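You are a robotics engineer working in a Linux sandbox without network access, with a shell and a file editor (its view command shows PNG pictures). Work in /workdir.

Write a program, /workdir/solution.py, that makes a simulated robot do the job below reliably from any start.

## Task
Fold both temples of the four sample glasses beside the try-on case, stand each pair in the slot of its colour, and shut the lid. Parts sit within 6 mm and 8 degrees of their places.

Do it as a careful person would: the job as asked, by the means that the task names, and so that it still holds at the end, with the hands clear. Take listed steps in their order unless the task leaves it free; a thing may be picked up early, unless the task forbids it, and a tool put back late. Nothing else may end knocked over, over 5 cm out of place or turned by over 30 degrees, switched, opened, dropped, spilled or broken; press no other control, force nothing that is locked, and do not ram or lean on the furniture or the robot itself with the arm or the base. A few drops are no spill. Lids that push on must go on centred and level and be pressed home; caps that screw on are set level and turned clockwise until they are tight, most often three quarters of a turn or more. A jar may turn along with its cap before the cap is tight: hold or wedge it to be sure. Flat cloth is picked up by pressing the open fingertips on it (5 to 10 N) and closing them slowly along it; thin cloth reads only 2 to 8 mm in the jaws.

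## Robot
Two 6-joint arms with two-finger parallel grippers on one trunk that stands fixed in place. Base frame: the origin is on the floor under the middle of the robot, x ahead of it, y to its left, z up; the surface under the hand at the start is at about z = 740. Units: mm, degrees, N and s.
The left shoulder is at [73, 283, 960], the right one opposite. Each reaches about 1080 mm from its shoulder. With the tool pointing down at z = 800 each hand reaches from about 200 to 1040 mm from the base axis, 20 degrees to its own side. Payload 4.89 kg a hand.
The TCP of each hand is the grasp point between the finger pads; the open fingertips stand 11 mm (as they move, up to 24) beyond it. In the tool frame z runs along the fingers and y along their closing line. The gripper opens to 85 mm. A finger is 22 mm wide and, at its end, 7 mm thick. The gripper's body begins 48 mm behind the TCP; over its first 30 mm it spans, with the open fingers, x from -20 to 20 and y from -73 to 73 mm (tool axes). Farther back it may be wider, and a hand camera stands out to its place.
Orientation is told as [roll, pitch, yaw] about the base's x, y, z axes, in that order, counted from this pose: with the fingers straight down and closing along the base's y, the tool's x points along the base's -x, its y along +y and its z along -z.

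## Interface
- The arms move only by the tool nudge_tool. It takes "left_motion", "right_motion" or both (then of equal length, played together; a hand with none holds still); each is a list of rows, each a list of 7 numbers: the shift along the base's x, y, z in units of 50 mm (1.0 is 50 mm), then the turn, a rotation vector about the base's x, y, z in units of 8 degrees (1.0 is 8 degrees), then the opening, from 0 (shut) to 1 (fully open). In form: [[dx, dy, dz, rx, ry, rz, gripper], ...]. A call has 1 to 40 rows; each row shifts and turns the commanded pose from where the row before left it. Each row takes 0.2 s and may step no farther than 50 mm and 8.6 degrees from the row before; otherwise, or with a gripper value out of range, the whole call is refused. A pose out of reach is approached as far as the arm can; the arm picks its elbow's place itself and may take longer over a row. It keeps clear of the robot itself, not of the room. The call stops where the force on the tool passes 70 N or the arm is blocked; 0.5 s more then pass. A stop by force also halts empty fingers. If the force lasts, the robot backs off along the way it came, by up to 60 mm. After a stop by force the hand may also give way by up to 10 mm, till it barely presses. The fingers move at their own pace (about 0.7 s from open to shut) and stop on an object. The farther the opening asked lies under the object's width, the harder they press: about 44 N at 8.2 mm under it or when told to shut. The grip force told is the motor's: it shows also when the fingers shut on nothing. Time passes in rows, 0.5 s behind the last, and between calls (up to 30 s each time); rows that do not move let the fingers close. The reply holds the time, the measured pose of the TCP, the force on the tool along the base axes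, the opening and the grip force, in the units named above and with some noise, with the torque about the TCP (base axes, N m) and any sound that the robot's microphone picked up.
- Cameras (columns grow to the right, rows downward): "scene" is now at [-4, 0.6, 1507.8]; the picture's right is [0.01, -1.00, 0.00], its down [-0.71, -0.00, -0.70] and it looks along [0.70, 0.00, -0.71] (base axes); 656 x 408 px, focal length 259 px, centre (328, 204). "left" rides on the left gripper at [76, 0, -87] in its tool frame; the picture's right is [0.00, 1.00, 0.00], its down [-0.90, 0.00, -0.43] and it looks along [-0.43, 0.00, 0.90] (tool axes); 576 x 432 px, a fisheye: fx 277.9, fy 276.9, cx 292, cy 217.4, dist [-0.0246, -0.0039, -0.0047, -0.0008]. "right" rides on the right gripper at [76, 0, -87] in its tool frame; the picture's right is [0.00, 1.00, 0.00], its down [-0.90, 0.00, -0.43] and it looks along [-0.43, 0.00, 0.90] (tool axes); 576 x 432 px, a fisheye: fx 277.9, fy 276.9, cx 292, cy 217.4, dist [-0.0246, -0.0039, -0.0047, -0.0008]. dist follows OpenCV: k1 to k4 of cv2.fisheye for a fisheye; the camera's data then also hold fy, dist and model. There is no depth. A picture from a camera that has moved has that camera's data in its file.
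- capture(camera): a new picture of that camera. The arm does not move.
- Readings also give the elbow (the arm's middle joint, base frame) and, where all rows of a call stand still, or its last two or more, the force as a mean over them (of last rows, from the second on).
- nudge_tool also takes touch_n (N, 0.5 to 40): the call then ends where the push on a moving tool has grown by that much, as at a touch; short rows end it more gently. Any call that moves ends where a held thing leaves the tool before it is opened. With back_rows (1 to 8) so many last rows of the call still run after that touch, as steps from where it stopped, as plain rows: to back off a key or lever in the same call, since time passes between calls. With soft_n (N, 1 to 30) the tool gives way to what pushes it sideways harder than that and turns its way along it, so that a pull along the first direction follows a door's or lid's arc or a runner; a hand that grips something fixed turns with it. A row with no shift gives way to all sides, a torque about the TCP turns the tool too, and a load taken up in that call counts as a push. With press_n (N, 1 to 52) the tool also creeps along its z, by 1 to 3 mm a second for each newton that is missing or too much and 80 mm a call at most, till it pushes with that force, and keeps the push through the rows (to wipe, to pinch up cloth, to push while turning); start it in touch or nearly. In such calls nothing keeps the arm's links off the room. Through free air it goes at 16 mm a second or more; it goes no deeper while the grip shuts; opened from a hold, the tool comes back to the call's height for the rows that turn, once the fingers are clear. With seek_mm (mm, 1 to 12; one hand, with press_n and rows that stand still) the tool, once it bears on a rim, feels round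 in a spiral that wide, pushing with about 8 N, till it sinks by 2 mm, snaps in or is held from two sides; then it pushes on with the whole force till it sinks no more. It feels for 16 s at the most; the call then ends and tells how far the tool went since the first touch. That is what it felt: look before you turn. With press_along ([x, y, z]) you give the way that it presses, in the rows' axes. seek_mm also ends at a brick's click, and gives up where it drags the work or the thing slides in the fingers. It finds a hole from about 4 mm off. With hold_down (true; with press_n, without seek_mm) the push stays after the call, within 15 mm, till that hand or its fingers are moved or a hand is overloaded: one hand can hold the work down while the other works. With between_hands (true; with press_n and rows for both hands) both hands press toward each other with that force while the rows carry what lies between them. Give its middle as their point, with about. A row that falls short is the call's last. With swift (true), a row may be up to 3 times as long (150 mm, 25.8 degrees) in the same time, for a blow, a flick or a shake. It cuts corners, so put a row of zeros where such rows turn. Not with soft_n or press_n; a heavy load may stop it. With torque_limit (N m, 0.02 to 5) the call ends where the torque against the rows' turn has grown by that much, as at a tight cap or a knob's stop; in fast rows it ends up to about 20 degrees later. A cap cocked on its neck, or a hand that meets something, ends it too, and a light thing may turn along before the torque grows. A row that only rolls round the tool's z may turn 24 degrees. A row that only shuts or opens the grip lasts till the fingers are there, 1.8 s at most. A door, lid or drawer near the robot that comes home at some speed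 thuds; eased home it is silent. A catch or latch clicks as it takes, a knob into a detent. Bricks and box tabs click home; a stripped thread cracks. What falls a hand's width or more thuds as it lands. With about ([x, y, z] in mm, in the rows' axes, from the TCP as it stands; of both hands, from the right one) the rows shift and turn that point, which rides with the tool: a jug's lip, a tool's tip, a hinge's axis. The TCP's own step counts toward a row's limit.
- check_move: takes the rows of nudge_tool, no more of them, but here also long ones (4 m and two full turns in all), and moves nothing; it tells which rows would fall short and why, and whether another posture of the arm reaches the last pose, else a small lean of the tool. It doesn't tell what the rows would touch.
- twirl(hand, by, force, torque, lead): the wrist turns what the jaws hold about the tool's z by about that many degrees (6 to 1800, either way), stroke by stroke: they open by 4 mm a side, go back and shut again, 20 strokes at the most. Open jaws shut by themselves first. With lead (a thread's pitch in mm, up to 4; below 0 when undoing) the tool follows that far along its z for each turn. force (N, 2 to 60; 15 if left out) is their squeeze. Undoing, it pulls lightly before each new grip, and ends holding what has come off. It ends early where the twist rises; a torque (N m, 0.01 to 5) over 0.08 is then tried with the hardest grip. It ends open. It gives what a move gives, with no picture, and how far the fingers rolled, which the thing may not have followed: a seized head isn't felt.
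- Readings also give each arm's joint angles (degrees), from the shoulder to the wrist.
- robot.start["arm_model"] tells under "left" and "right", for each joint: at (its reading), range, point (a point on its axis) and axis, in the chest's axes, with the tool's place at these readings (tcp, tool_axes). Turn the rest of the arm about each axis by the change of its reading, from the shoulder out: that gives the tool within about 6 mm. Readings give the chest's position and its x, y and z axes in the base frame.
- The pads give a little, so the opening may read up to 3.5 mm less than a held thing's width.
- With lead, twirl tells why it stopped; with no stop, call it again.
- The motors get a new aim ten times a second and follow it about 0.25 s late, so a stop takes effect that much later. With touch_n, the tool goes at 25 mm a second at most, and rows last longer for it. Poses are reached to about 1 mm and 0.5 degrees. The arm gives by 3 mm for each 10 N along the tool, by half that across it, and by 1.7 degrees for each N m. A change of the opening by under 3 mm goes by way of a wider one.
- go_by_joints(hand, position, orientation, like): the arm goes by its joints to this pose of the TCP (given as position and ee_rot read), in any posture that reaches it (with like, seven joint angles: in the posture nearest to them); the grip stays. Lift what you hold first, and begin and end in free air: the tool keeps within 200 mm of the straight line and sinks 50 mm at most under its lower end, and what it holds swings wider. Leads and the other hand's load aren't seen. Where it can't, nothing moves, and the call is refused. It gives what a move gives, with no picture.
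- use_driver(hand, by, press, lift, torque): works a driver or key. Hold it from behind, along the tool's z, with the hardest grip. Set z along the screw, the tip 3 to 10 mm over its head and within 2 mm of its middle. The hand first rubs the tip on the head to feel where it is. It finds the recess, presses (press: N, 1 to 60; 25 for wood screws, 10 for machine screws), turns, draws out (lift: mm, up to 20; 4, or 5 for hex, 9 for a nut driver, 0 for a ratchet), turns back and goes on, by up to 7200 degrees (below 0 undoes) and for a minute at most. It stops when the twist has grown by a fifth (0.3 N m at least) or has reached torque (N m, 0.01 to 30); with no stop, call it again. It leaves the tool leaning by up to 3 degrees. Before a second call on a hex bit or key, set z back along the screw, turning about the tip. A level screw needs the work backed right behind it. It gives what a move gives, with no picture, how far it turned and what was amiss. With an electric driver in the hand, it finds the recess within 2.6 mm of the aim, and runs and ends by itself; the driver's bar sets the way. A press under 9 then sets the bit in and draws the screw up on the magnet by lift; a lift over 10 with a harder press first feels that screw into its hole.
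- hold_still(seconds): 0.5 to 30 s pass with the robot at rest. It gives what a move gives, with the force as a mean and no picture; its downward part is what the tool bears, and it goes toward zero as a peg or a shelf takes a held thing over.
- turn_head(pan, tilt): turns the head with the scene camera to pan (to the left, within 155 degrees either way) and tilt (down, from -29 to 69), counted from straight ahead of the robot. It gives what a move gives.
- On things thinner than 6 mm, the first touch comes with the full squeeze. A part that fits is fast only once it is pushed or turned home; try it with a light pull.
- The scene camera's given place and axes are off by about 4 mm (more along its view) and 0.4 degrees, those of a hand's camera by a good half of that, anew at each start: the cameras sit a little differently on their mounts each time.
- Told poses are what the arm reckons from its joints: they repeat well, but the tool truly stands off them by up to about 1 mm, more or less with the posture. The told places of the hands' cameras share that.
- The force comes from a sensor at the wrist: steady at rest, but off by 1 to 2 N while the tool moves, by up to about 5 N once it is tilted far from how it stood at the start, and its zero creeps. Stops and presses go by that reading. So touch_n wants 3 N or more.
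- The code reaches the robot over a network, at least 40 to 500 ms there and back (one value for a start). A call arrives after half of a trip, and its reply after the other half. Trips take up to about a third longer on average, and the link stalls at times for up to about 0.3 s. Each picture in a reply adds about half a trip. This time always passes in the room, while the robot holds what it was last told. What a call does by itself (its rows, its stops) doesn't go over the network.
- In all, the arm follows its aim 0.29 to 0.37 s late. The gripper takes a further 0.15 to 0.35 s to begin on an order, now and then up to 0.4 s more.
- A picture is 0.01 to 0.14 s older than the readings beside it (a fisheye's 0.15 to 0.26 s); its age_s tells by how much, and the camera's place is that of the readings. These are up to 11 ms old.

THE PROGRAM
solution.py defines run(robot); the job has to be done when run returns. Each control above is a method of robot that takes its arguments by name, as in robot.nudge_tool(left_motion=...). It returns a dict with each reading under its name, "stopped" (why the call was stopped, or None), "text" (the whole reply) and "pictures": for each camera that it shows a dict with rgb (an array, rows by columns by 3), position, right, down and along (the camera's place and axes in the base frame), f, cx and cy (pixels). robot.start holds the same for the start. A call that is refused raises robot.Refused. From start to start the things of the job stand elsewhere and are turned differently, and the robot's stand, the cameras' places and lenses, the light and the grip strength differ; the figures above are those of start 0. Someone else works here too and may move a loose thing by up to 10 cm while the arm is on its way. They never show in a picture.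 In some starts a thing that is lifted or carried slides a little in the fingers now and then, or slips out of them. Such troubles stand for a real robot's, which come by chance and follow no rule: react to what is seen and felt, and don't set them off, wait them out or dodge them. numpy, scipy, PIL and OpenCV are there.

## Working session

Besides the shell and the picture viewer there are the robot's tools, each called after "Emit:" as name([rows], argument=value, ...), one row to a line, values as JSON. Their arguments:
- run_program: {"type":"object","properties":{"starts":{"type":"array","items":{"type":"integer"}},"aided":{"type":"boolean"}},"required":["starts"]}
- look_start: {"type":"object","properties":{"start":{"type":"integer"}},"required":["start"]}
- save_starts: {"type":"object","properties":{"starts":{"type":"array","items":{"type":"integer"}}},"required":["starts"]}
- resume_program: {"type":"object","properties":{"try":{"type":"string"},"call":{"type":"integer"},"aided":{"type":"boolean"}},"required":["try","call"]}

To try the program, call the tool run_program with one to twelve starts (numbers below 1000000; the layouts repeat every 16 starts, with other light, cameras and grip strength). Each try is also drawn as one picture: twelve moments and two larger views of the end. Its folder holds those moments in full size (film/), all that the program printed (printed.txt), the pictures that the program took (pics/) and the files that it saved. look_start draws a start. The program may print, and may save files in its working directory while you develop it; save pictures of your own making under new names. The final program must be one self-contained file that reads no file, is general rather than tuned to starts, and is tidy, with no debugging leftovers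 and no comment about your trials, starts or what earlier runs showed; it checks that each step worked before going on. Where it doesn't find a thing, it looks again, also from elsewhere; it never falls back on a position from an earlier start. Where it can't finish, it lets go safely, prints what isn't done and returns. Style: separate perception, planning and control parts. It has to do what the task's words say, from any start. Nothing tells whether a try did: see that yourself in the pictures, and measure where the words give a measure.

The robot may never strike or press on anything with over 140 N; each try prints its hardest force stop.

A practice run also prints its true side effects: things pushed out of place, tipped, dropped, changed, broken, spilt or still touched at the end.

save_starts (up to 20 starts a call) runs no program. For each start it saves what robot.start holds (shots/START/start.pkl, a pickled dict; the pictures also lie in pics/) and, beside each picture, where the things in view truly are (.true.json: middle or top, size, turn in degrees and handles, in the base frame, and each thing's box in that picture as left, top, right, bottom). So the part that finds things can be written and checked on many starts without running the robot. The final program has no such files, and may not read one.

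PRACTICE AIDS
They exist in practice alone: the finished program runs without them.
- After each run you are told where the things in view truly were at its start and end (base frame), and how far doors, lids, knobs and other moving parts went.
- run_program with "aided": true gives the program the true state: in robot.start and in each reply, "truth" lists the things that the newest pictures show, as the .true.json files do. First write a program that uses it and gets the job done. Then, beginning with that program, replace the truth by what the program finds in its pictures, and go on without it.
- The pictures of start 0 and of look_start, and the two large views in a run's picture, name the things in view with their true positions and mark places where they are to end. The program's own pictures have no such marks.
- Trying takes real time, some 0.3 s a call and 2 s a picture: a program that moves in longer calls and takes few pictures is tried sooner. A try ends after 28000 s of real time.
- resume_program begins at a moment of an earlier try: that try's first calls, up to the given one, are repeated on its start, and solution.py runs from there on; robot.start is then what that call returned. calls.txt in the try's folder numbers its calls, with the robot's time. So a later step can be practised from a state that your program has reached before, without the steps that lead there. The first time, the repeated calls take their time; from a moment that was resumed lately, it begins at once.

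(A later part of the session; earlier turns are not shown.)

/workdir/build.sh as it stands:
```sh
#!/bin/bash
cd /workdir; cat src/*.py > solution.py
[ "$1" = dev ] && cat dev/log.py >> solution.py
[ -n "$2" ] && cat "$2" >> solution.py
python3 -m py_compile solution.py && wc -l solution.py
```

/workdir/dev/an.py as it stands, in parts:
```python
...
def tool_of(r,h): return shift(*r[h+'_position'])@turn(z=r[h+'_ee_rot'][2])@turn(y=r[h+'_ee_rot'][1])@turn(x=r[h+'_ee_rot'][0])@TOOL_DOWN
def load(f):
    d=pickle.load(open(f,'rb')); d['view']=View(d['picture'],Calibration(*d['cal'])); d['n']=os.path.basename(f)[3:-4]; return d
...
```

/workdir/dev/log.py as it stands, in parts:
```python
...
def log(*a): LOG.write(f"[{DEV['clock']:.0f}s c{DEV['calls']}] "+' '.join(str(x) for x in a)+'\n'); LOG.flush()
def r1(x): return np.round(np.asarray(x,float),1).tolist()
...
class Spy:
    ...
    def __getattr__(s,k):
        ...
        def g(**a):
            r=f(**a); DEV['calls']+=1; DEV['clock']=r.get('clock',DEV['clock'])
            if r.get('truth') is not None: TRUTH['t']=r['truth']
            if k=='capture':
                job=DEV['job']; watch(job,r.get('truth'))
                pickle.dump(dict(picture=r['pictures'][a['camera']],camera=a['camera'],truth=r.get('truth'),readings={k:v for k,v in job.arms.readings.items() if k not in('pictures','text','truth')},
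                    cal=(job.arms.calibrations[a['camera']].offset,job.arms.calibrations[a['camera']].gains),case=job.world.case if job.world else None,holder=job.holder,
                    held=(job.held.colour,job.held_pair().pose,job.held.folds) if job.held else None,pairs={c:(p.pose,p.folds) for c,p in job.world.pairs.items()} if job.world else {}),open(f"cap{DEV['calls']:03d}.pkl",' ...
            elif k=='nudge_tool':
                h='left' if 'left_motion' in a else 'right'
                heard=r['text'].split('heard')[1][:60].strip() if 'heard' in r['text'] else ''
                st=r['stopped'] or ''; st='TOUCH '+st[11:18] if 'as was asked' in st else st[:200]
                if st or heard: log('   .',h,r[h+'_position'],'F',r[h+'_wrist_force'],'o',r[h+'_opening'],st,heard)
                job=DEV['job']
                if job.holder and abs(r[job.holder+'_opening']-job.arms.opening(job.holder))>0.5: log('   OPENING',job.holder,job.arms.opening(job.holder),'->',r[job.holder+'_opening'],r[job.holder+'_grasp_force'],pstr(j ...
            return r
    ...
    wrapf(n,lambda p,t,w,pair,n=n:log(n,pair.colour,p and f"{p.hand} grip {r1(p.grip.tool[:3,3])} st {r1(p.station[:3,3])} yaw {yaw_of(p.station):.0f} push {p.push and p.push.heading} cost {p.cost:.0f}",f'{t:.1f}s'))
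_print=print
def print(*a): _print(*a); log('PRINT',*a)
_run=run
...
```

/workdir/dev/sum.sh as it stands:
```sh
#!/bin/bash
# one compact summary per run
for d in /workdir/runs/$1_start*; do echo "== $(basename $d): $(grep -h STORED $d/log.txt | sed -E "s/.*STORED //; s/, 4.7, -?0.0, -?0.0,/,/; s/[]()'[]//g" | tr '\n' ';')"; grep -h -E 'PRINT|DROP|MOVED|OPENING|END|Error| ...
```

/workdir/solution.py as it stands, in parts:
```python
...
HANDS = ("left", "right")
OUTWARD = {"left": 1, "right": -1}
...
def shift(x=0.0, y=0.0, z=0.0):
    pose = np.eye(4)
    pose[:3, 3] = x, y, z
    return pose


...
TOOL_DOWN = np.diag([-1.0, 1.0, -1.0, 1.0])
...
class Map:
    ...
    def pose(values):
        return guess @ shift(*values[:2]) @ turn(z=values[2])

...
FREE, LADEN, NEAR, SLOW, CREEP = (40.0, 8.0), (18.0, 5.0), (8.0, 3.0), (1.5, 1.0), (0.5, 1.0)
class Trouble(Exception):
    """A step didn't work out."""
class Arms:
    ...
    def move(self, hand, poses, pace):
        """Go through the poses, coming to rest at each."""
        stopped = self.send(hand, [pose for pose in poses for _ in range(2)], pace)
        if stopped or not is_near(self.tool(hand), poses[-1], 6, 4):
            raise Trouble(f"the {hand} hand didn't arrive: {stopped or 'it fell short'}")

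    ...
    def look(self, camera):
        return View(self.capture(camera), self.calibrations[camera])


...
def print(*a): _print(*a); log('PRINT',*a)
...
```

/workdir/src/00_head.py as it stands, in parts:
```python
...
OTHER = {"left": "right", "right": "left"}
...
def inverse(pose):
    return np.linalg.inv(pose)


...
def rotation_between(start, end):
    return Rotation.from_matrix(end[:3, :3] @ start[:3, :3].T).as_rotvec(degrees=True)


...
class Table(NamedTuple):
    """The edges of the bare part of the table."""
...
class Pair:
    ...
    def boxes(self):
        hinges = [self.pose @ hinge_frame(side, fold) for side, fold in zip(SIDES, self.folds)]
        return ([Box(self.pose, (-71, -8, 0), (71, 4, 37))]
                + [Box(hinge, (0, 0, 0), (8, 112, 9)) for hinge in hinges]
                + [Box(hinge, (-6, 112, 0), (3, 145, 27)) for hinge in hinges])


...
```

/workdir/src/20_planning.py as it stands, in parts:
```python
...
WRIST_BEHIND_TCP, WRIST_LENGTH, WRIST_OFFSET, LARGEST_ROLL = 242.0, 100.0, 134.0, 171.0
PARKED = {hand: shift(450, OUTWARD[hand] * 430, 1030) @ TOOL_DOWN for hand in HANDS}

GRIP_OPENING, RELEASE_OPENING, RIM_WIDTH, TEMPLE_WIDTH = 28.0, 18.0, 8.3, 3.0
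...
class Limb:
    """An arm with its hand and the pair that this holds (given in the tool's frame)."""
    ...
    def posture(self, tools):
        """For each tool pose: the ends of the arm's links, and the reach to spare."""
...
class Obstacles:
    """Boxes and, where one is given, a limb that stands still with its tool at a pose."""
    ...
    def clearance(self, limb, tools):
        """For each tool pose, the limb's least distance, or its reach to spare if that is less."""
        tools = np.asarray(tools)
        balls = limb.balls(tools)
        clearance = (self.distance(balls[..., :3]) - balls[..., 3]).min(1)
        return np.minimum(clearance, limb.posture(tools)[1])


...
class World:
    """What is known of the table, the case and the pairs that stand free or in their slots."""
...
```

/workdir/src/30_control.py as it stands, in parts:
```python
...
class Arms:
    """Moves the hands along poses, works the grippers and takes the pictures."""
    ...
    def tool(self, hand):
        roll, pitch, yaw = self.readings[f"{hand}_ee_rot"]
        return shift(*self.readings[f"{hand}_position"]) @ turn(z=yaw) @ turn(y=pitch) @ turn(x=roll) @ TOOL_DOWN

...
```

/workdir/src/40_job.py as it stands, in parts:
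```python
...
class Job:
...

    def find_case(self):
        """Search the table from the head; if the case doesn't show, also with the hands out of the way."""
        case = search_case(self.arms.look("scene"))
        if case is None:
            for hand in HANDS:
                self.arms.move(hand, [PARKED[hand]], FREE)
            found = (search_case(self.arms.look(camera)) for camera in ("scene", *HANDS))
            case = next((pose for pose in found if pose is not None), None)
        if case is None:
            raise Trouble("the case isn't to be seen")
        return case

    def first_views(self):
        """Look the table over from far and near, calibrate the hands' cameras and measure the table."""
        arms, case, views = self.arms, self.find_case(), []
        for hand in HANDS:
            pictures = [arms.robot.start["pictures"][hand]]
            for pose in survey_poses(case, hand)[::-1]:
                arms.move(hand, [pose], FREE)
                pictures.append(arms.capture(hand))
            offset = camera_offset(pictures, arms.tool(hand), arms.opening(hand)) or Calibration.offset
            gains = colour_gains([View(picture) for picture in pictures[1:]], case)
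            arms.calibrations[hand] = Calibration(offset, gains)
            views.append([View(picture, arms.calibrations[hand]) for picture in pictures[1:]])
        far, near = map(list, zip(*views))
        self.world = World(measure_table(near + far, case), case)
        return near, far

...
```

```bash
cd /workdir && python3 - <<'EOF'
f='src/40_job.py'
s=open(f).read(); a=s.index("    def find_case(self):"); b=s.index("    def first_views")
s=s[:a]+'''    def searching_views(self):
        """From the head, from the head with the hands out of the way, and from the hands."""
        yield self.arms.look("scene")
        for goals, cameras in ((PARKED, ["scene"]), (OVER_TABLE, HANDS)):
            for hand in HANDS:
                self.arms.move(hand, [goals[hand]], FREE)
            yield from map(self.arms.look, cameras)

    def find_case(self):
        """Search the whole table for the case; gives a rough pose."""
        for case in map(search_case, self.searching_views()):
            if case is not None:
                return case
        raise Trouble("the case isn't to be seen")

'''+s[b:]
open(f,'w').write(s)
f='src/20_planning.py'
s=open(f).read()
a='PARKED = {hand: shift(450, OUTWARD[hand] * 430, 1030) @ TOOL_DOWN for hand in HANDS}\n'
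assert a in s
s=s.replace(a,a+'OVER_TABLE = {hand: shift(680, OUTWARD[hand] * 220, 1010) @ TOOL_DOWN for hand in HANDS}\n')
open(f,'w').write(s)
EOF
./build.sh; awk 'length>110{print FILENAME": "FNR": "length}' src/*.py | wc -l; awk 'length>118{print FILENAME": "FNR": "length}' src/*.py; python3 -m pyflakes solution.py 2>&1 | head; python3 - <<'EOF'
import re,ast
s=open('/workdir/solution.py').read(); t=ast.parse(s); names=set()
for n in ast.walk(t):
    if isinstance(n,(ast.FunctionDef,ast.ClassDef)): names.add(n.name)
for n in t.body:
    if isinstance(n,ast.Assign):
        for m in ast.walk(n.targets[0]):
            if isinstance(m,ast.Name): names.add(m.id)
    if isinstance(n,(ast.Import,ast.ImportFrom)): names|={a.asname or a.name for a in n.names}
print([n for n in names if len(re.findall(r'\b'+n+r'\b',s))<2])
EOF
./build.sh dev
```

```text
1638 solution.py
14
src/20_planning.py: 133: 119
python3.13: No module named pyflakes
['wrap']
1738 solution.py
```

Emit:
run_program(starts=[28,29,31,32,33,36], aided=true)

```text
start 28: the program ran to its end; ended at 559 s after 223 calls; force stops 0; side effects: none; picture: runs/021_start28/film.png
truly, at the start (base frame, mm): try-on case middle [787.0, 13.0, 753.0], turned -105.0 degrees; sample glasses middle [849.0, -184.0, 758.0], turned -164.0 degrees; sample glasses middle [642.0, 205.0, 758.0], turned 14.0 degrees; sample glasses middle [654.0, -145.0, 758.0], turned 178.0 degrees; sample glasses middle [891.0, 182.0, 758.0], turned 3.0 degrees; teal right temple middle [581.0, -213.0, 747.0], turned to 0.0 degrees (shut 0.0, open 89.0); yellow right temple middle [692.0, 292.0, 747.0], turned to 0.0 degrees (shut 0.0, open 89.0); yellow left temple middle [557.0, 257.0, 747.0], turned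 to 0.0 degrees (shut 0.0, open 89.0); thumb nut middle [627.0, 485.0, 747.0], turned -90.0 degrees; teal left temple middle [721.0, -219.0, 747.0], turned to 0.0 degrees (shut 0.0, open 89.0); purple left temple middle [817.0, 249.0, 747.0], turned to 0.0 degrees (shut 0.0, open 89.0); edging block middle [613.0, -400.0, 756.0], turned -90.0 degrees; eye shade middle [797.0, 500.0, 747.0], turned -90.0 degrees; edging block middle [658.0, -400.0, 756.0], turned -90.0 degrees; telescope bridge middle [664.0, 565.0, 753.0], turned -90.0 degrees; edging block middle [703.0, -400.0, 756.0], turned -90.0 degrees
truly, at the end (base frame, mm): try-on case middle [787.0, 13.0, 753.0], turned -105.0 degrees; sample glasses middle [806.0, 85.0, 763.0], turned 165.0 degrees; sample glasses middle [792.0, 40.0, 763.0], turned 165.0 degrees; sample glasses middle [780.0, -12.0, 763.0], turned -14.0 degrees; sample glasses middle [766.0, -58.0, 763.0], turned -14.0 degrees; edging block middle [613.0, -400.0, 756.0], turned -90.0 degrees; tinted blank middle [628.0, -477.0, 764.0], turned -55.0 degrees; thumb nut middle [627.0, 485.0, 747.0], turned -90.0 degrees; edging block middle [658.0, -400.0, 756.0], turned -90.0 degrees; edging block middle [703.0, -400.0, 756.0], turned -90.0 degrees; tinted blank middle [713.0, -477.0, 764.0], turned -115.0 degrees; job ticket middle [745.0, -412.0, 773.0], turned -90.0 degrees; telescope bridge middle [664.0, 565.0, 753.0], turned -90.0 degrees; blank board middle [723.0, -443.0, 750.0], turned -90.0 degrees; marker arm middle [649.0, 655.0, 750.0], turned -90.0 degrees; tinted blank middle [798.0, -477.0, 764.0], turned -30.0 degrees
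truly, parts that move: teal right temple turns from 0 (shut) to 89 (open) degrees: 0 at the start, 0 to 89 on the way, 89 at the end; yellow right temple turns from 0 (shut) to 89 (open) degrees: 0 at the start, 0 to 85.2 on the way, 85.2 at the end; yellow left temple turns from 0 (shut) to 89 (open) degrees: 0 at the start, 0 to 89 on the way, 89 at the end; teal left temple turns from 0 (shut) to 89 (open) degrees: 0 at the start, 0 to 85.2 on the way, 85.2 at the end; purple left temple turns from 0 (shut) to 89 (open) degrees: 0 at the start, 0 to 85.2 on the way, 85.2 at the end; purple right temple turns from 0 (shut) to 89 (open) degrees: 0 at the start, 0 to 89 on the way, 89 at the end; try-on case lid turns from 0 (shut) to 112 (open) degrees: 112 at the start, -0 to 112 on the way, -0 at the end; red right temple turns from 0 (shut) to 89 (open) degrees: 0 at the start, 0 to 85.2 on the way, 85.2 at the end
All four pairs are stored and the lid is shut.

start 29: the program ran to its end; ended at 535 s after 243 calls; force stops 0; side effects: none; picture: runs/021_start29/film.png
truly, at the start (base frame, mm): try-on case middle [626.0, 63.0, 753.0], turned -114.0 degrees; sample glasses middle [753.0, -132.0, 758.0], turned -160.0 degrees; sample glasses middle [550.0, 235.0, 758.0], turned -7.0 degrees; sample glasses middle [583.0, -136.0, 758.0], turned 175.0 degrees; sample glasses middle [848.0, 141.0, 758.0], turned -16.0 degrees; eye shade middle [697.0, 500.0, 747.0], turned -90.0 degrees; teal left temple middle [647.0, -213.0, 747.0], turned to -0.0 degrees (shut 0.0, open 89.0); red right temple middle [712.0, -223.0, 747.0], turned to 0.0 degrees (shut 0.0, open 89.0); yellow right temple middle [628.0, 297.0, 747.0], turned to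 0.0 degrees (shut 0.0, open 89.0); eyepiece middle [702.0, 575.0, 756.0], turned -90.0 degrees; teal right temple middle [508.0, -201.0, 747.0], turned to -0.0 degrees (shut 0.0, open 89.0); job ticket middle [645.0, -412.0, 773.0], turned -90.0 degrees; thumb nut middle [527.0, 485.0, 747.0], turned -90.0 degrees; telescope bridge middle [564.0, 565.0, 753.0], turned -90.0 degrees; edging block middle [603.0, -400.0, 756.0], turned -90.0 degrees; edging block middle [558.0, -400.0, 756.0], turned -90.0 degrees
truly, at the end (base frame, mm): try-on case middle [626.0, 63.0, 753.0], turned -114.0 degrees; tinted blank middle [528.0, -477.0, 764.0], turned -55.0 degrees; edging block middle [513.0, -400.0, 756.0], turned -90.0 degrees; thumb nut middle [527.0, 485.0, 747.0], turned -90.0 degrees; edging block middle [558.0, -400.0, 756.0], turned -90.0 degrees; edging block middle [603.0, -400.0, 756.0], turned -90.0 degrees; tinted blank middle [613.0, -477.0, 764.0], turned -115.0 degrees; job ticket middle [645.0, -412.0, 773.0], turned -90.0 degrees; blank board middle [623.0, -443.0, 750.0], turned -90.0 degrees; telescope bridge middle [564.0, 565.0, 753.0], turned -90.0 degrees; tinted blank middle [698.0, -477.0, 764.0], turned -30.0 degrees; job ticket middle [715.0, -412.0, 773.0], turned -90.0 degrees; marker arm middle [549.0, 655.0, 750.0], turned -90.0 degrees; eye shade middle [697.0, 500.0, 747.0], turned -90.0 degrees; job ticket middle [750.0, -412.0, 773.0], turned -90.0 degrees; eyepiece middle [702.0, 575.0, 756.0], turned -90.0 degrees
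truly, parts that move: teal left temple turns from 0 (shut) to 89 (open) degrees: -0 at the start, -0 to 85.2 on the way, 85.2 at the end; red right temple turns from 0 (shut) to 89 (open) degrees: 0 at the start, 0 to 85.2 on the way, 85.2 at the end; yellow right temple turns from 0 (shut) to 89 (open) degrees: 0 at the start, 0 to 89 on the way, 88.9 at the end; teal right temple turns from 0 (shut) to 89 (open) degrees: -0 at the start, -0 to 89 on the way, 89 at the end; purple left temple turns from 0 (shut) to 89 (open) degrees: 0 at the start, 0 to 85.2 on the way, 85.2 at the end; purple right temple turns from 0 (shut) to 89 (open) degrees: 0 at the start, 0 to 89 on the way, 89 at the end; yellow left temple turns from 0 (shut) to 89 (open) degrees: 0 at the start, 0 to 85.2 on the way, 85 at the end; try-on case lid turns from 0 (shut) to 112 (open) degrees: 112 at the start, -0 to 112 on the way, -0 at the end
All four pairs are stored and the lid is shut.

start 31: the program ran to its end; ended at 608 s after 267 calls; force stops 0; side effects: none; picture: runs/021_start31/film.png
truly, at the start (base frame, mm): try-on case middle [705.0, -73.0, 753.0], turned -86.0 degrees; sample glasses middle [863.0, -336.0, 758.0], turned -150.0 degrees; sample glasses middle [645.0, 120.0, 758.0], turned -37.0 degrees; sample glasses middle [673.0, -255.0, 758.0], turned 163.0 degrees; sample glasses middle [911.0, 88.0, 758.0], turned 11.0 degrees; yellow left temple middle [631.0, 219.0, 747.0], turned to -0.0 degrees (shut 0.0, open 89.0); yellow right temple middle [743.0, 136.0, 747.0], turned to -0.0 degrees (shut 0.0, open 89.0); purple left temple middle [829.0, 146.0, 747.0], turned to 0.0 degrees (shut 0.0, open 89.0); thumb nut middle [627.0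, 385.0, 747.0], turned -90.0 degrees; try-on case lid middle [847.0, -62.0, 842.0], turned to 112.0 degrees (shut 0.0, open 112.0); teal right temple middle [585.0, -303.0, 747.0], turned to 0.0 degrees (shut 0.0, open 89.0); eye shade middle [797.0, 400.0, 747.0], turned -90.0 degrees; teal left temple middle [719.0, -344.0, 747.0], turned to 0.0 degrees (shut 0.0, open 89.0); edging block middle [613.0, -500.0, 756.0], turned -90.0 degrees; edging block middle [658.0, -500.0, 756.0], turned -90.0 degrees; telescope bridge middle [664.0, 465.0, 753.0], turned -90.0 degrees
truly, at the end (base frame, mm): try-on case middle [705.0, -73.0, 753.0], turned -86.0 degrees; sample glasses middle [700.0, -4.0, 763.0], turned 5.0 degrees; sample glasses middle [702.0, -53.0, 763.0], turned 5.0 degrees; sample glasses middle [708.0, -100.0, 763.0], turned 5.0 degrees; sample glasses middle [708.0, -148.0, 763.0], turned 5.0 degrees; edging block middle [613.0, -500.0, 756.0], turned -90.0 degrees; thumb nut middle [627.0, 385.0, 747.0], turned -90.0 degrees; edging block middle [658.0, -500.0, 756.0], turned -90.0 degrees; tinted blank middle [628.0, -577.0, 764.0], turned -55.0 degrees; marker arm middle [649.0, 555.0, 750.0], turned -90.0 degrees; telescope bridge middle [664.0, 465.0, 753.0], turned -90.0 degrees; edging block middle [703.0, -500.0, 756.0], turned -90.0 degrees; job ticket middle [745.0, -512.0, 773.0], turned -90.0 degrees; tinted blank middle [713.0, -577.0, 764.0], turned -115.0 degrees; blank board middle [723.0, -543.0, 750.0], turned -90.0 degrees; eyepiece middle [802.0, 475.0, 756.0], turned -90.0 degrees
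truly, parts that move: yellow left temple turns from 0 (shut) to 89 (open) degrees: -0 at the start, -0 to 85.2 on the way, 85.2 at the end; yellow right temple turns from 0 (shut) to 89 (open) degrees: -0 at the start, -0 to 89 on the way, 89 at the end; purple left temple turns from 0 (shut) to 89 (open) degrees: 0 at the start, 0 to 89 on the way, 89 at the end; try-on case lid turns from 0 (shut) to 112 (open) degrees: 112 at the start, -0 to 112 on the way, -0 at the end; teal right temple turns from 0 (shut) to 89 (open) degrees: 0 at the start, 0 to 89 on the way, 89 at the end; teal left temple turns from 0 (shut) to 89 (open) degrees: 0 at the start, 0 to 85.2 on the way, 85.2 at the end; purple right temple turns from 0 (shut) to 89 (open) degrees: 0 at the start, 0 to 85.2 on the way, 85.2 at the end; red left temple turns from 0 (shut) to 89 (open) degrees: 0 at the start, 0 to 85.2 on the way, 85.2 at the end
Trouble: the right hand didn't arrive: it fell short.
All four pairs are stored and the lid is shut.

start 32: the program ran to its end; ended at 582 s after 229 calls; force stops 0; side effects: none; picture: runs/021_start32/film.png
truly, at the start (base frame, mm): try-on case middle [791.0, 64.0, 753.0], turned -79.0 degrees; sample glasses middle [876.0, -120.0, 758.0], turned 166.0 degrees; sample glasses middle [686.0, 278.0, 758.0], turned 19.0 degrees; sample glasses middle [655.0, -142.0, 758.0], turned 142.0 degrees; sample glasses middle [888.0, 237.0, 758.0], turned 7.0 degrees; teal left temple middle [665.0, -242.0, 747.0], turned to 0.0 degrees (shut 0.0, open 89.0); teal right temple middle [555.0, -155.0, 747.0], turned to 0.0 degrees (shut 0.0, open 89.0); red right temple middle [790.0, -172.0, 747.0], turned to 0.0 degrees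 (shut 0.0, open 89.0); yellow right temple middle [729.0, 369.0, 747.0], turned to 0.0 degrees (shut 0.0, open 89.0); edging block middle [613.0, -400.0, 756.0], turned -90.0 degrees; edging block middle [658.0, -400.0, 756.0], turned -90.0 degrees; thumb nut middle [627.0, 485.0, 747.0], turned -90.0 degrees; edging block middle [703.0, -400.0, 756.0], turned -90.0 degrees; yellow left temple middle [597.0, 322.0, 747.0], turned to 0.0 degrees (shut 0.0, open 89.0); job ticket middle [745.0, -412.0, 773.0], turned -90.0 degrees; eye shade middle [797.0, 500.0, 747.0], turned -90.0 degrees
truly, at the end (base frame, mm): try-on case middle [791.0, 64.0, 753.0], turned -79.0 degrees; edging block middle [613.0, -400.0, 756.0], turned -90.0 degrees; tinted blank middle [628.0, -477.0, 764.0], turned -55.0 degrees; thumb nut middle [627.0, 485.0, 747.0], turned -90.0 degrees; edging block middle [658.0, -400.0, 756.0], turned -90.0 degrees; edging block middle [703.0, -400.0, 756.0], turned -90.0 degrees; tinted blank middle [713.0, -477.0, 764.0], turned -115.0 degrees; job ticket middle [745.0, -412.0, 773.0], turned -90.0 degrees; telescope bridge middle [664.0, 565.0, 753.0], turned -90.0 degrees; blank board middle [723.0, -443.0, 750.0], turned -90.0 degrees; marker arm middle [649.0, 655.0, 750.0], turned -90.0 degrees; tinted blank middle [798.0, -477.0, 764.0], turned -30.0 degrees; job ticket middle [815.0, -412.0, 773.0], turned -90.0 degrees
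truly, parts that move: teal left temple turns from 0 (shut) to 89 (open) degrees: 0 at the start, 0 to 85.2 on the way, 85.2 at the end; teal right temple turns from 0 (shut) to 89 (open) degrees: 0 at the start, 0 to 89 on the way, 89 at the end; red right temple turns from 0 (shut) to 89 (open) degrees: 0 at the start, 0 to 85.2 on the way, 85.2 at the end; yellow right temple turns from 0 (shut) to 89 (open) degrees: 0 at the start, 0 to 85.2 on the way, 85.2 at the end; yellow left temple turns from 0 (shut) to 89 (open) degrees: 0 at the start, 0 to 89 on the way, 89 at the end; try-on case lid turns from 0 (shut) to 112 (open) degrees: 112 at the start, -0 to 112 on the way, -0 at the end; purple left temple turns from 0 (shut) to 89 (open) degrees: 0 at the start, 0 to 85.2 on the way, 85.2 at the end; purple right temple turns from 0 (shut) to 89 (open) degrees: 0 at the start, 0 to 89 on the way, 89 at the end
All four pairs are stored and the lid is shut.

start 33: the program ran to its end; ended at 620 s after 244 calls; force stops 0; side effects: none; picture: runs/021_start33/film.png
truly, at the start (base frame, mm): try-on case middle [680.0, 58.0, 753.0], turned -73.0 degrees; sample glasses middle [831.0, -146.0, 758.0], turned -155.0 degrees; sample glasses middle [591.0, 273.0, 758.0], turned -35.0 degrees; sample glasses middle [606.0, -160.0, 758.0], turned -163.0 degrees; sample glasses middle [862.0, 206.0, 758.0], turned 0.0 degrees; try-on case lid middle [816.0, 99.0, 842.0], turned to 112.0 degrees (shut 0.0, open 112.0); yellow right temple middle [689.0, 291.0, 747.0], turned to -0.0 degrees (shut 0.0, open 89.0); teal right temple middle [561.0, -250.0, 747.0], turned to 0.0 degrees (shut 0.0, open 89.0); purple left temple middle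 [792.0, 278.0, 747.0], turned to 0.0 degrees (shut 0.0, open 89.0); yellow left temple middle [574.0, 371.0, 747.0], turned to -0.0 degrees (shut 0.0, open 89.0); teal left temple middle [694.0, -208.0, 747.0], turned to 0.0 degrees (shut 0.0, open 89.0); thumb nut middle [577.0, 485.0, 747.0], turned -90.0 degrees; eye shade middle [747.0, 500.0, 747.0], turned -90.0 degrees; edging block middle [563.0, -400.0, 756.0], turned -90.0 degrees; purple right temple middle [932.0, 278.0, 747.0], turned to 0.0 degrees (shut 0.0, open 89.0); edging block middle [608.0, -400.0, 756.0], turned -90.0 degrees
truly, at the end (base frame, mm): try-on case middle [680.0, 58.0, 753.0], turned -73.0 degrees; edging block middle [563.0, -400.0, 756.0], turned -90.0 degrees; tinted blank middle [578.0, -477.0, 764.0], turned -55.0 degrees; thumb nut middle [577.0, 485.0, 747.0], turned -90.0 degrees; edging block middle [608.0, -400.0, 756.0], turned -90.0 degrees; edging block middle [653.0, -400.0, 756.0], turned -90.0 degrees; tinted blank middle [663.0, -477.0, 764.0], turned -115.0 degrees; job ticket middle [695.0, -412.0, 773.0], turned -90.0 degrees; blank board middle [673.0, -443.0, 750.0], turned -90.0 degrees; telescope bridge middle [614.0, 565.0, 753.0], turned -90.0 degrees; marker arm middle [599.0, 655.0, 750.0], turned -90.0 degrees; tinted blank middle [748.0, -477.0, 764.0], turned -30.0 degrees; job ticket middle [765.0, -412.0, 773.0], turned -90.0 degrees; eye shade middle [747.0, 500.0, 747.0], turned -90.0 degrees; eyepiece middle [752.0, 575.0, 756.0], turned -90.0 degrees; job ticket middle [800.0, -412.0, 773.0], turned -90.0 degrees
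truly, parts that move: try-on case lid turns from 0 (shut) to 112 (open) degrees: 112 at the start, -0 to 112 on the way, -0 at the end; yellow right temple turns from 0 (shut) to 89 (open) degrees: -0 at the start, -0 to 85.2 on the way, 85.2 at the end; teal right temple turns from 0 (shut) to 89 (open) degrees: 0 at the start, 0 to 85.2 on the way, 85.2 at the end; purple left temple turns from 0 (shut) to 89 (open) degrees: 0 at the start, 0 to 85.2 on the way, 85.2 at the end; yellow left temple turns from 0 (shut) to 89 (open) degrees: -0 at the start, -0 to 89 on the way, 89 at the end; teal left temple turns from 0 (shut) to 89 (open) degrees: 0 at the start, 0 to 89 on the way, 89 at the end; purple right temple turns from 0 (shut) to 89 (open) degrees: 0 at the start, 0 to 89 on the way, 89 at the end; red left temple turns from 0 (shut) to 89 (open) degrees: 0 at the start, 0 to 89 on the way, 89 at the end
All four pairs are stored and the lid is shut.

start 36: the program ran to its end; ended at 636 s after 264 calls; force stops 0; side effects: none; picture: runs/021_start36/film.png
truly, at the start (base frame, mm): try-on case middle [608.0, -75.0, 753.0], turned -88.0 degrees; sample glasses middle [840.0, -142.0, 758.0], turned 149.0 degrees; sample glasses middle [551.0, 120.0, 758.0], turned -16.0 degrees; sample glasses middle [597.0, -258.0, 758.0], turned 158.0 degrees; sample glasses middle [809.0, 12.0, 758.0], turned -50.0 degrees; yellow right temple middle [638.0, 169.0, 747.0], turned to 0.0 degrees (shut 0.0, open 89.0); yellow left temple middle [503.0, 208.0, 747.0], turned to 0.0 degrees (shut 0.0, open 89.0); teal left temple middle [635.0, -351.0, 747.0], turned to 0.0 degrees (shut 0.0, open 89.0); teal right temple middle [505.0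, -298.0, 747.0], turned to 0.0 degrees (shut 0.0, open 89.0); job ticket middle [645.0, -512.0, 773.0], turned -90.0 degrees; try-on case lid middle [750.0, -71.0, 842.0], turned to 112.0 degrees (shut 0.0, open 112.0); edging block middle [603.0, -500.0, 756.0], turned -90.0 degrees; edging block middle [558.0, -500.0, 756.0], turned -90.0 degrees; thumb nut middle [527.0, 385.0, 747.0], turned -90.0 degrees; purple left temple middle [818.0, 112.0, 747.0], turned to -0.0 degrees (shut 0.0, open 89.0); edging block middle [513.0, -500.0, 756.0], turned -90.0 degrees
truly, at the end (base frame, mm): try-on case middle [608.0, -75.0, 753.0], turned -88.0 degrees; sample glasses middle [605.0, -6.0, 763.0], turned 2.0 degrees; sample glasses middle [606.0, -53.0, 763.0], turned 2.0 degrees; sample glasses middle [608.0, -101.0, 763.0], turned 2.0 degrees; sample glasses middle [608.0, -149.0, 763.0], turned 2.0 degrees; edging block middle [513.0, -500.0, 756.0], turned -90.0 degrees; thumb nut middle [527.0, 385.0, 747.0], turned -90.0 degrees; edging block middle [558.0, -500.0, 756.0], turned -90.0 degrees; tinted blank middle [528.0, -577.0, 764.0], turned -55.0 degrees; telescope bridge middle [564.0, 465.0, 753.0], turned -90.0 degrees; edging block middle [603.0, -500.0, 756.0], turned -90.0 degrees; marker arm middle [549.0, 555.0, 750.0], turned -90.0 degrees; job ticket middle [645.0, -512.0, 773.0], turned -90.0 degrees; tinted blank middle [613.0, -577.0, 764.0], turned -115.0 degrees; blank board middle [623.0, -543.0, 750.0], turned -90.0 degrees; eyepiece middle [702.0, 475.0, 756.0], turned -90.0 degrees
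truly, parts that move: yellow right temple turns from 0 (shut) to 89 (open) degrees: 0 at the start, 0 to 89 on the way, 89 at the end; yellow left temple turns from 0 (shut) to 89 (open) degrees: 0 at the start, 0 to 85.2 on the way, 85.2 at the end; teal left temple turns from 0 (shut) to 89 (open) degrees: 0 at the start, 0 to 85.2 on the way, 85.2 at the end; teal right temple turns from 0 (shut) to 89 (open) degrees: 0 at the start, 0 to 89 on the way, 89 at the end; try-on case lid turns from 0 (shut) to 112 (open) degrees: 112 at the start, -0 to 112 on the way, -0 at the end; purple left temple turns from 0 (shut) to 89 (open) degrees: -0 at the start, -0 to 89 on the way, 89 at the end; purple right temple turns from 0 (shut) to 89 (open) degrees: -0 at the start, -0 to 85.2 on the way, 85.2 at the end; red right temple turns from 0 (shut) to 89 (open) degrees: 0 at the start, 0 to 89 on the way, 89 at the end
All four pairs are stored and the lid is shut.
```

```bash
cd /workdir; dev/sum.sh 021 150 | grep -v 'All four'; grep -B12 -A4 'fell short' runs/021_start31/log.txt | cut -c1-200; grep -n -i 'short' runs/021_start31/calls.txt | head -5 | cut -c1-300
```

```text
== 021_start28: yellow, -2.2, 27.4, 179.8;teal, -0.3, -26.0, 0.8;red, -0.3, 74.5, 179.4;purple, -1.9, -74.0, 0.2;
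[558s c223] END {'red', 'purple', 'teal', 'yellow'} True cpu 54
== 021_start29: yellow, -1.7, 21.1, 0.3;teal, -1.2, -26.8, 0.1;red, -2.0, 75.7, -179.9;purple, -2.0, -74.2, 0.1;
[535s c243] END {'purple', 'red', 'teal', 'yellow'} True cpu 67
== 021_start31: yellow, -1.6, 20.2, 0.7;teal, 1.1, -27.1, 1.1;red, -0.2, 69.2, 0.7;purple, -2.2, -75.0, 0.7;
[277s c118] PRINT Trouble: the right hand didn't arrive: it fell short.
[608s c267] END {'yellow', 'red', 'purple', 'teal'} True cpu 76
== 021_start32: teal, -1.0, -26.3, -0.3;yellow, -1.7, 27.8, 179.7;red, -1.0, 73.5, 179.3;purple, -3.3, -74.7, 0.6;
[582s c229] END {'teal', 'yellow', 'red', 'purple'} True cpu 57
== 021_start33: yellow, -0.3, 26.2, -179.6;teal, -0.4, -21.8, 179.4;red, 0.7, 74.0, 179.0;purple, 1.2, -74.6, 0.4;
[620s c244] END {'red', 'teal', 'purple', 'yellow'} True cpu 62
== 021_start36: yellow, -1.2, 22.1, -0.3;teal, -0.9, -26.0, -0.3;purple, -2.6, -74.0, 0.1;red, -0.6, 69.1, -0.3;
[636s c264] END {'yellow', 'red', 'teal', 'purple'} True cpu 113
[208s c89] GLANCE right [[0.4, 0.4], [5.7, 0.6]] 1.4s
[218s c92] case [704.2, -72.4] 4.6 | true d [0.7, -0.7] dyaw -0.6
[218s c93] held [707.4, -104.3, 789.8] yaw 4.2 lean 1.0 folds [84.6, 90.0] | true [0.6, 0.3, -0.1, 0.9, 0.5, 0.1] (85.2, 89.0)
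[224s c96]    . right [668.2, -105.9, 795.1] F [-1.2, -0.3, 1.0] o 7.6 TOUCH row 9 ( 
[224s c96] release [707.1, -100.1, 746.2] yaw 4.2 lean 0.4 folds [85.1, 89.3]
[228s c99] incase teal 1 1 [0.4, -27.0, 6.2, 0.4, -0.0, 0.4] 0.95 True | true [1.2, -0.8, -1.5, -0.4, 0.0, 0.1] (85.2, 89.0) 0.1s
[228s c99] STORED [('teal', [1.1, -27.1, 4.7, 0.0, 0.0, 1.1])]
[238s c105] case [704.0, -72.9] 4.5 | true d [1.0, -0.2] dyaw -0.5
[238s c105] plan_storing red right grip [41.4, -1.3, 49.3] st [640.0, 80.0, 764.0] yaw -15 push 310 cost 576 4.9s
[252s c110] measure red [864.3, -334.2, 740.0] yaw -150.0 lean 0.0 folds [-0.4, -0.2] 0.94 | true [2.0, 0.9, -0.3, 0.0, -0.0, 0.0] (0.0, -0.0) 0.3s
[260s c114] picked, opening 7.6
[260s c116] GLANCE right [[0.6, 0.6], None] 1.4s
[277s c118] PRINT Trouble: the right hand didn't arrive: it fell short.
[284s c120]    . right [716.5, -228.8, 789.5] F [-0.2, -0.3, 1.1] o 7.6 TOUCH row 4 ( 
[284s c120] release [714.9, -270.2, 740.3] yaw 89.6 lean 0.1 folds [-0.4, -0.2]
[297s c128] case [704.3, -72.9] 4.5 | true d [0.7, -0.1] dyaw -0.5
[297s c128] plan_storing red right grip [-41.4, -1.3, 49.3] st [765.0, -320.0, 764.0] yaw 75 push 230 cost 345 0.9s
```

```bash
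cd /workdir && ls runs/021_start31 | grep -v cap; grep -n -E '^ *(11[4-9]|120)\b' runs/021_start31/calls.txt | cut -c1-600; python3 - <<'EOF'
exec(open('dev/an.py').read())
d=load('runs/021_start31/cap116.pkl'); r=d['readings']; print({k:r[k] for k in r if k.startswith('right')})
d2=load([f for f in sorted(glob.glob('runs/021_start31/cap*.pkl')) if int(f[-7:-4])>118][0]); print(d2['n'])
EOF
```

```text
calls.txt
film
film.png
log.txt
pics
printed.txt
solution.py
114:114 259.8 s nudge_tool
115:115 259.9 s capture
116:116 260.1 s capture
117:117 274.2 s nudge_tool
118:118 276.8 s nudge_tool
119:119 281.8 s nudge_tool
120:120 283.8 s nudge_tool
{'right_position': [828.1, -354.1, 812.8], 'right_ee_rot': [0.2, -19.9, 35.5], 'right_wrist_force': [-1.0, 0.8, -0.3], 'right_wrist_torque': [-0.12, -0.13, -0.06], 'right_opening': 7.6, 'right_grasp_force': 40.9, 'right_joint angles': [-9.6, 43.4, 0.0, 86.7, 144.4, 75.9, -43.4], 'right_elbow': [348.9, -462.1, 1268.9], "right joints allow a turn about the tool's z of": [210.0, -130.0]}
127
```

```bash
cd /workdir && python3 - <<'EOF'
s=open('dev/log.py').read()
s=s.replace("_print=print\n","""_move=Arms.move
def move_logged(s,hand,poses,pace):
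    start=s.tool(hand); DEV['texts']=[]
    try: _move(s,hand,poses,pace)
    except Trouble:
        def ts(T): return f"{r1(T[:3,3])} rv {r1(rotation_between(TOOL_DOWN,T))}"
        log('SHORT',hand,'from',ts(start),'via',[ts(p) for p in poses],'at',ts(s.tool(hand)),'spare',r1(Limb(hand).posture(np.array([start,*poses]))[1]),'other',ts(s.tool(OTHER[hand])))
        for t in DEV['texts']: log('   TEXT',t[:900].replace('\\n',' | '))
        raise
Arms.move=move_logged
_print=print
""")
s=s.replace("            if r.get('truth') is not None: TRUTH","            DEV.setdefault('texts',[]).append(r['text'])\n            if r.get('truth') is not None: TRUTH")
open('dev/log.py','w').write(s)
EOF
./build.sh dev
```

```text
1749 solution.py
```

Emit:
run_program(starts=[31], aided=true)

```text
start 31: the program ran to its end; ended at 556 s after 219 calls; force stops 0; side effects: none; picture: runs/022_start31/film.png
truly, at the start (base frame, mm): try-on case middle [705.0, -73.0, 753.0], turned -86.0 degrees; sample glasses middle [863.0, -336.0, 758.0], turned -150.0 degrees; sample glasses middle [645.0, 120.0, 758.0], turned -37.0 degrees; sample glasses middle [673.0, -255.0, 758.0], turned 163.0 degrees; sample glasses middle [911.0, 88.0, 758.0], turned 11.0 degrees; yellow left temple middle [631.0, 219.0, 747.0], turned to -0.0 degrees (shut 0.0, open 89.0); yellow right temple middle [743.0, 136.0, 747.0], turned to -0.0 degrees (shut 0.0, open 89.0); purple left temple middle [829.0, 146.0, 747.0], turned to 0.0 degrees (shut 0.0, open 89.0); thumb nut middle [627.0, 385.0, 747.0], turned -90.0 degrees; try-on case lid middle [847.0, -62.0, 842.0], turned to 112.0 degrees (shut 0.0, open 112.0); teal right temple middle [585.0, -303.0, 747.0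], turned to 0.0 degrees (shut 0.0, open 89.0); eye shade middle [797.0, 400.0, 747.0], turned -90.0 degrees; teal left temple middle [719.0, -344.0, 747.0], turned to 0.0 degrees (shut 0.0, open 89.0); edging block middle [613.0, -500.0, 756.0], turned -90.0 degrees; edging block middle [658.0, -500.0, 756.0], turned -90.0 degrees; telescope bridge middle [664.0, 465.0, 753.0], turned -90.0 degrees
truly, at the end (base frame, mm): try-on case middle [719.0, 106.0, 753.0], turned -132.0 degrees; sample glasses middle [641.0, -67.0, 760.0], turned -105.0 degrees; sample glasses middle [737.0, 118.0, 763.0], turned -41.0 degrees; sample glasses middle [704.0, 81.0, 763.0], turned -41.0 degrees; sample glasses middle [944.0, 67.0, 758.0], turned 30.0 degrees; edging block middle [613.0, -500.0, 756.0], turned -90.0 degrees; thumb nut middle [627.0, 385.0, 747.0], turned -90.0 degrees; edging block middle [658.0, -500.0, 756.0], turned -90.0 degrees; tinted blank middle [628.0, -577.0, 764.0], turned -55.0 degrees; marker arm middle [649.0, 555.0, 750.0], turned -90.0 degrees; telescope bridge middle [664.0, 465.0, 753.0], turned -90.0 degrees; edging block middle [703.0, -500.0, 756.0], turned -90.0 degrees; job ticket middle [745.0, -512.0, 773.0], turned -90.0 degrees; tinted blank middle [713.0, -577.0, 764.0], turned -115.0 degrees; blank board middle [723.0, -543.0, 750.0], turned -90.0 degrees; eyepiece middle [802.0, 475.0, 756.0], turned -90.0 degrees
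truly, parts that move: yellow left temple turns from 0 (shut) to 89 (open) degrees: -0 at the start, -0 to 85.2 on the way, 85.2 at the end; yellow right temple turns from 0 (shut) to 89 (open) degrees: -0 at the start, -0 to 89 on the way, 89 at the end; purple left temple turns from 0 (shut) to 89 (open) degrees: 0 at the start, 0 to 38.3 on the way, 38.3 at the end; try-on case lid turns from 0 (shut) to 112 (open) degrees: 112 at the start, 112 to 112 on the way, 112 at the end; teal right temple turns from 0 (shut) to 89 (open) degrees: 0 at the start, 0 to 89 on the way, 88.9 at the end; teal left temple turns from 0 (shut) to 89 (open) degrees: 0 at the start, 0 to 85.2 on the way, 85.1 at the end; purple right temple turns from 0 (shut) to 89 (open) degrees: 0 at the start, 0 to 0.1 on the way, 0.1 at the end; red left temple turns from 0 (shut) to 89 (open) degrees: 0 at the start, 0 to 0.2 on the way, 0.2 at the end
Trouble: the right hand didn't arrive: it fell short.
Trouble: the right hand didn't arrive: it fell short.
Trouble: there is no clear way for the left hand.
Trouble: the fingers met something over the red pair.
Trouble: no pair that is left can be taken.
Trouble: no pair that is left can be taken.
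Not done: the red pair isn't in its slot; the purple pair isn't in its slot; the lid isn't shut.
```

```bash
cd /workdir && grep -E 'SHORT|TEXT' runs/022_start31/log.txt | cut -c1-1000
```

```text
[278s c118] SHORT right from [828.7, -352.7, 812.6] rv [6.3, -19.8, 35.4] via ['[867.3, -355.6, 816.7] rv [-25.6, -8.1, -142.3]', '[688.8, -93.9, 854.8] rv [25.3, -8.1, 143.2]', '[679.6, 68.0, 833.3] rv [29.7, -2.4, 168.2]', '[679.6, 68.0, 813.3] rv [29.7, -2.4, 168.2]'] at [702.7, 23.7, 815.8] rv [23.5, -10.1, 134.3] spare [127.5, 21.8, 35.6, 23.6, 23.6] other [450.1, 429.4, 1031.0] rv [-0.1, 0.1, -0.1]
[278s c118]    TEXT clock: 271.3 | left_position: [450.4, 429.7, 1030.8] | left_ee_rot: [-0.1, 0.1, -0.1] | left_wrist_force: [0.1, -0.2, -0.4] | left_wrist_torque: [0.04, 0.01, -0.01] | left_opening: 0.0 | left_grasp_force: 29.9 | left_joint angles: [-21.5, -15.4, 0.0, 119.7, 104.2, 90.0, -21.6] | left_elbow: [-41.7, 372.1, 1370.1] | right_position: [858.1, -354.0, 816.1] | right_ee_rot: [0.7, -20.1, 169.5] | right_wrist_force: [0.6, -0.2, 0.6] | right_wrist_torque: [0.03, 0.05, -0.02] | right_opening: 7.6 | right_grasp_force: 40.6 | right_joint angles: [-5.3, 66.3, 0.0, 31.4, 77.7, 88.9, -175.1] | right_elbow: [448.0, -448.9, 1130.9] | right hand out of reach, approached as far as the arm can: row 28 (row 28: joint 6 at its end (1 is at the shoulder); short by 2.0 mm and 6.0 degrees) | right joints allow a turn about the tool's z of: [350.0, 0.0] | chest position: [-0.1, -0.1, 960.1] | chest axes: [[1.0, 0.0, 0.0001], [0.0, 1.0, -0.0001], [-0.0
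[278s c118]    TEXT clock: 278.0 | left_position: [450.1, 429.4, 1031.0] | left_ee_rot: [-0.1, 0.1, -0.1] | left_wrist_force: [0.0, -0.3, -0.1] | left_wrist_torque: [0.05, -0.01, -0.02] | left_opening: 0.0 | left_grasp_force: 28.8 | left_joint angles: [-21.5, -15.3, 0.0, 119.7, 104.2, 90.0, -21.6] | left_elbow: [-41.7, 372.1, 1370.1] | right_position: [702.7, 23.7, 815.8] | right_ee_rot: [-0.5, -20.0, 136.1] | right_wrist_force: [-0.7, -5.0, 18.4] | right_wrist_torque: [0.11, -0.11, -0.17] | right_opening: 8.0 | right_grasp_force: 40.8 | right_joint angles: [19.1, 51.8, 0.0, 63.0, 105.8, 72.0, -118.3] | right_elbow: [372.9, -304.1, 1222.9] | right joints allow a turn about the tool's z of: [290.0, -50.0] | chest position: [-0.4, -0.3, 960.1] | chest axes: [[1.0, 0.0, 0.0004], [0.0, 1.0, 0.0002], [-0.0004, -0.0002, 1.0]] | head pan, tilt: [-5.6, 46.3]
[282s c119] SHORT right from [702.7, 23.7, 815.8] rv [23.5, -10.1, 134.3] via ['[670.5, 10.6, 837.2] rv [29.0, -3.5, 165.0]', '[706.4, 53.7, 813.3] rv [-30.3, -1.5, -171.7]'] at [704.0, 55.1, 805.5] rv [-30.6, -2.2, -170.8] spare [52.7, 23.2, 8.9] other [450.4, 429.7, 1030.8] rv [-0.1, 0.1, -0.1]
[282s c119]    TEXT clock: 281.5 | left_position: [450.4, 429.7, 1030.8] | left_ee_rot: [-0.1, 0.1, -0.1] | left_wrist_force: [0.3, -0.2, -0.6] | left_wrist_torque: [0.03, 0.04, -0.01] | left_opening: 0.0 | left_grasp_force: 29.3 | left_joint angles: [-21.5, -15.4, 0.0, 119.7, 104.2, 90.0, -21.7] | left_elbow: [-41.7, 372.1, 1370.1] | right_position: [704.0, 55.1, 805.5] | right_ee_rot: [0.3, -20.3, -173.5] | right_wrist_force: [0.3, -1.3, 3.9] | right_wrist_torque: [0.25, 0.35, -0.03] | right_opening: 7.6 | right_grasp_force: 40.7 | right_joint angles: [24.9, 65.0, 0.0, 35.9, 81.4, 84.0, -162.7] | right_elbow: [406.1, -250.9, 1140.1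] | right joints allow a turn about the tool's z of: [330.0, -10.0] | chest position: [0.0, -0.2, 960.1] | chest axes: [[1.0, 0.0001, 0.0001], [-0.0001, 1.0, 0.0], [-0.0001, 0.0, 1.0]] | head pan, tilt: [-5.6, 46.3]
```

```bash
cd /workdir && cat > t19.py <<'EOF'
exec(open('dev/an.py').read())
import re
d=load('runs/022_start31/cap116.pkl'); tab=Table(*eval(re.search(r'table (\[.*?\])',open('runs/022_start31/log.txt').read()).group(1)))
w=World(tab,d['case'],{c:Pair(c,*p) for c,p in d['pairs'].items()}); T=tool_of(d['readings'],'right'); c,P,f=d['held']
limb=Limb('right',7.6,Pair(c,inverse(T)@P,f)); print(tab)
for i,b in enumerate(w.boxes(c)[:8]): print(i,Obstacles([b]).clearance(limb,[T]).round(1))
EOF
python3 t19.py
cp solution.py /tmp/sol_keep.py
cat > solution.py <<'EOF'
import time
def run(robot):
    for rows in ([[0,0,0,0,0,8,1],[1,0,0,0,0,0,1]], [[0,0,0,0,0,15,1],[0,0,0,0,0,15,1],[0,0,0,0,0,-15,1]], [[14,0,0,0,0,0,1],[-14,0,0,0,0,0,1]], [[1,10,-1,0,0,0,1]], [[0,0,0,0,0,21,1],[0,0,0,0,0,-21,1],[0,0,0,0,0,-21,1],[0,0,0,0,0,21,1],[0,0,0,0,0,21,1]]):
        try:
            t=time.time(); r=robot.check_move(right_motion=rows); print({k:(str(v)[:420]) for k,v in r.items() if k!='text' and k!='truth'}, len(r['text']), round(time.time()-t,2))
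            print('TEXT',r['text'][:500])
        except robot.Refused as e: print('REF',e)
EOF
```

```text
Table(front=545.0, back=1105.0, right=-440.0, left=355.0)
0 [25.7]
1 [105.2]
2 [-34.2]
3 [4.5]
4 [127.5]
5 [127.5]
6 [127.5]
7 [127.5]
```

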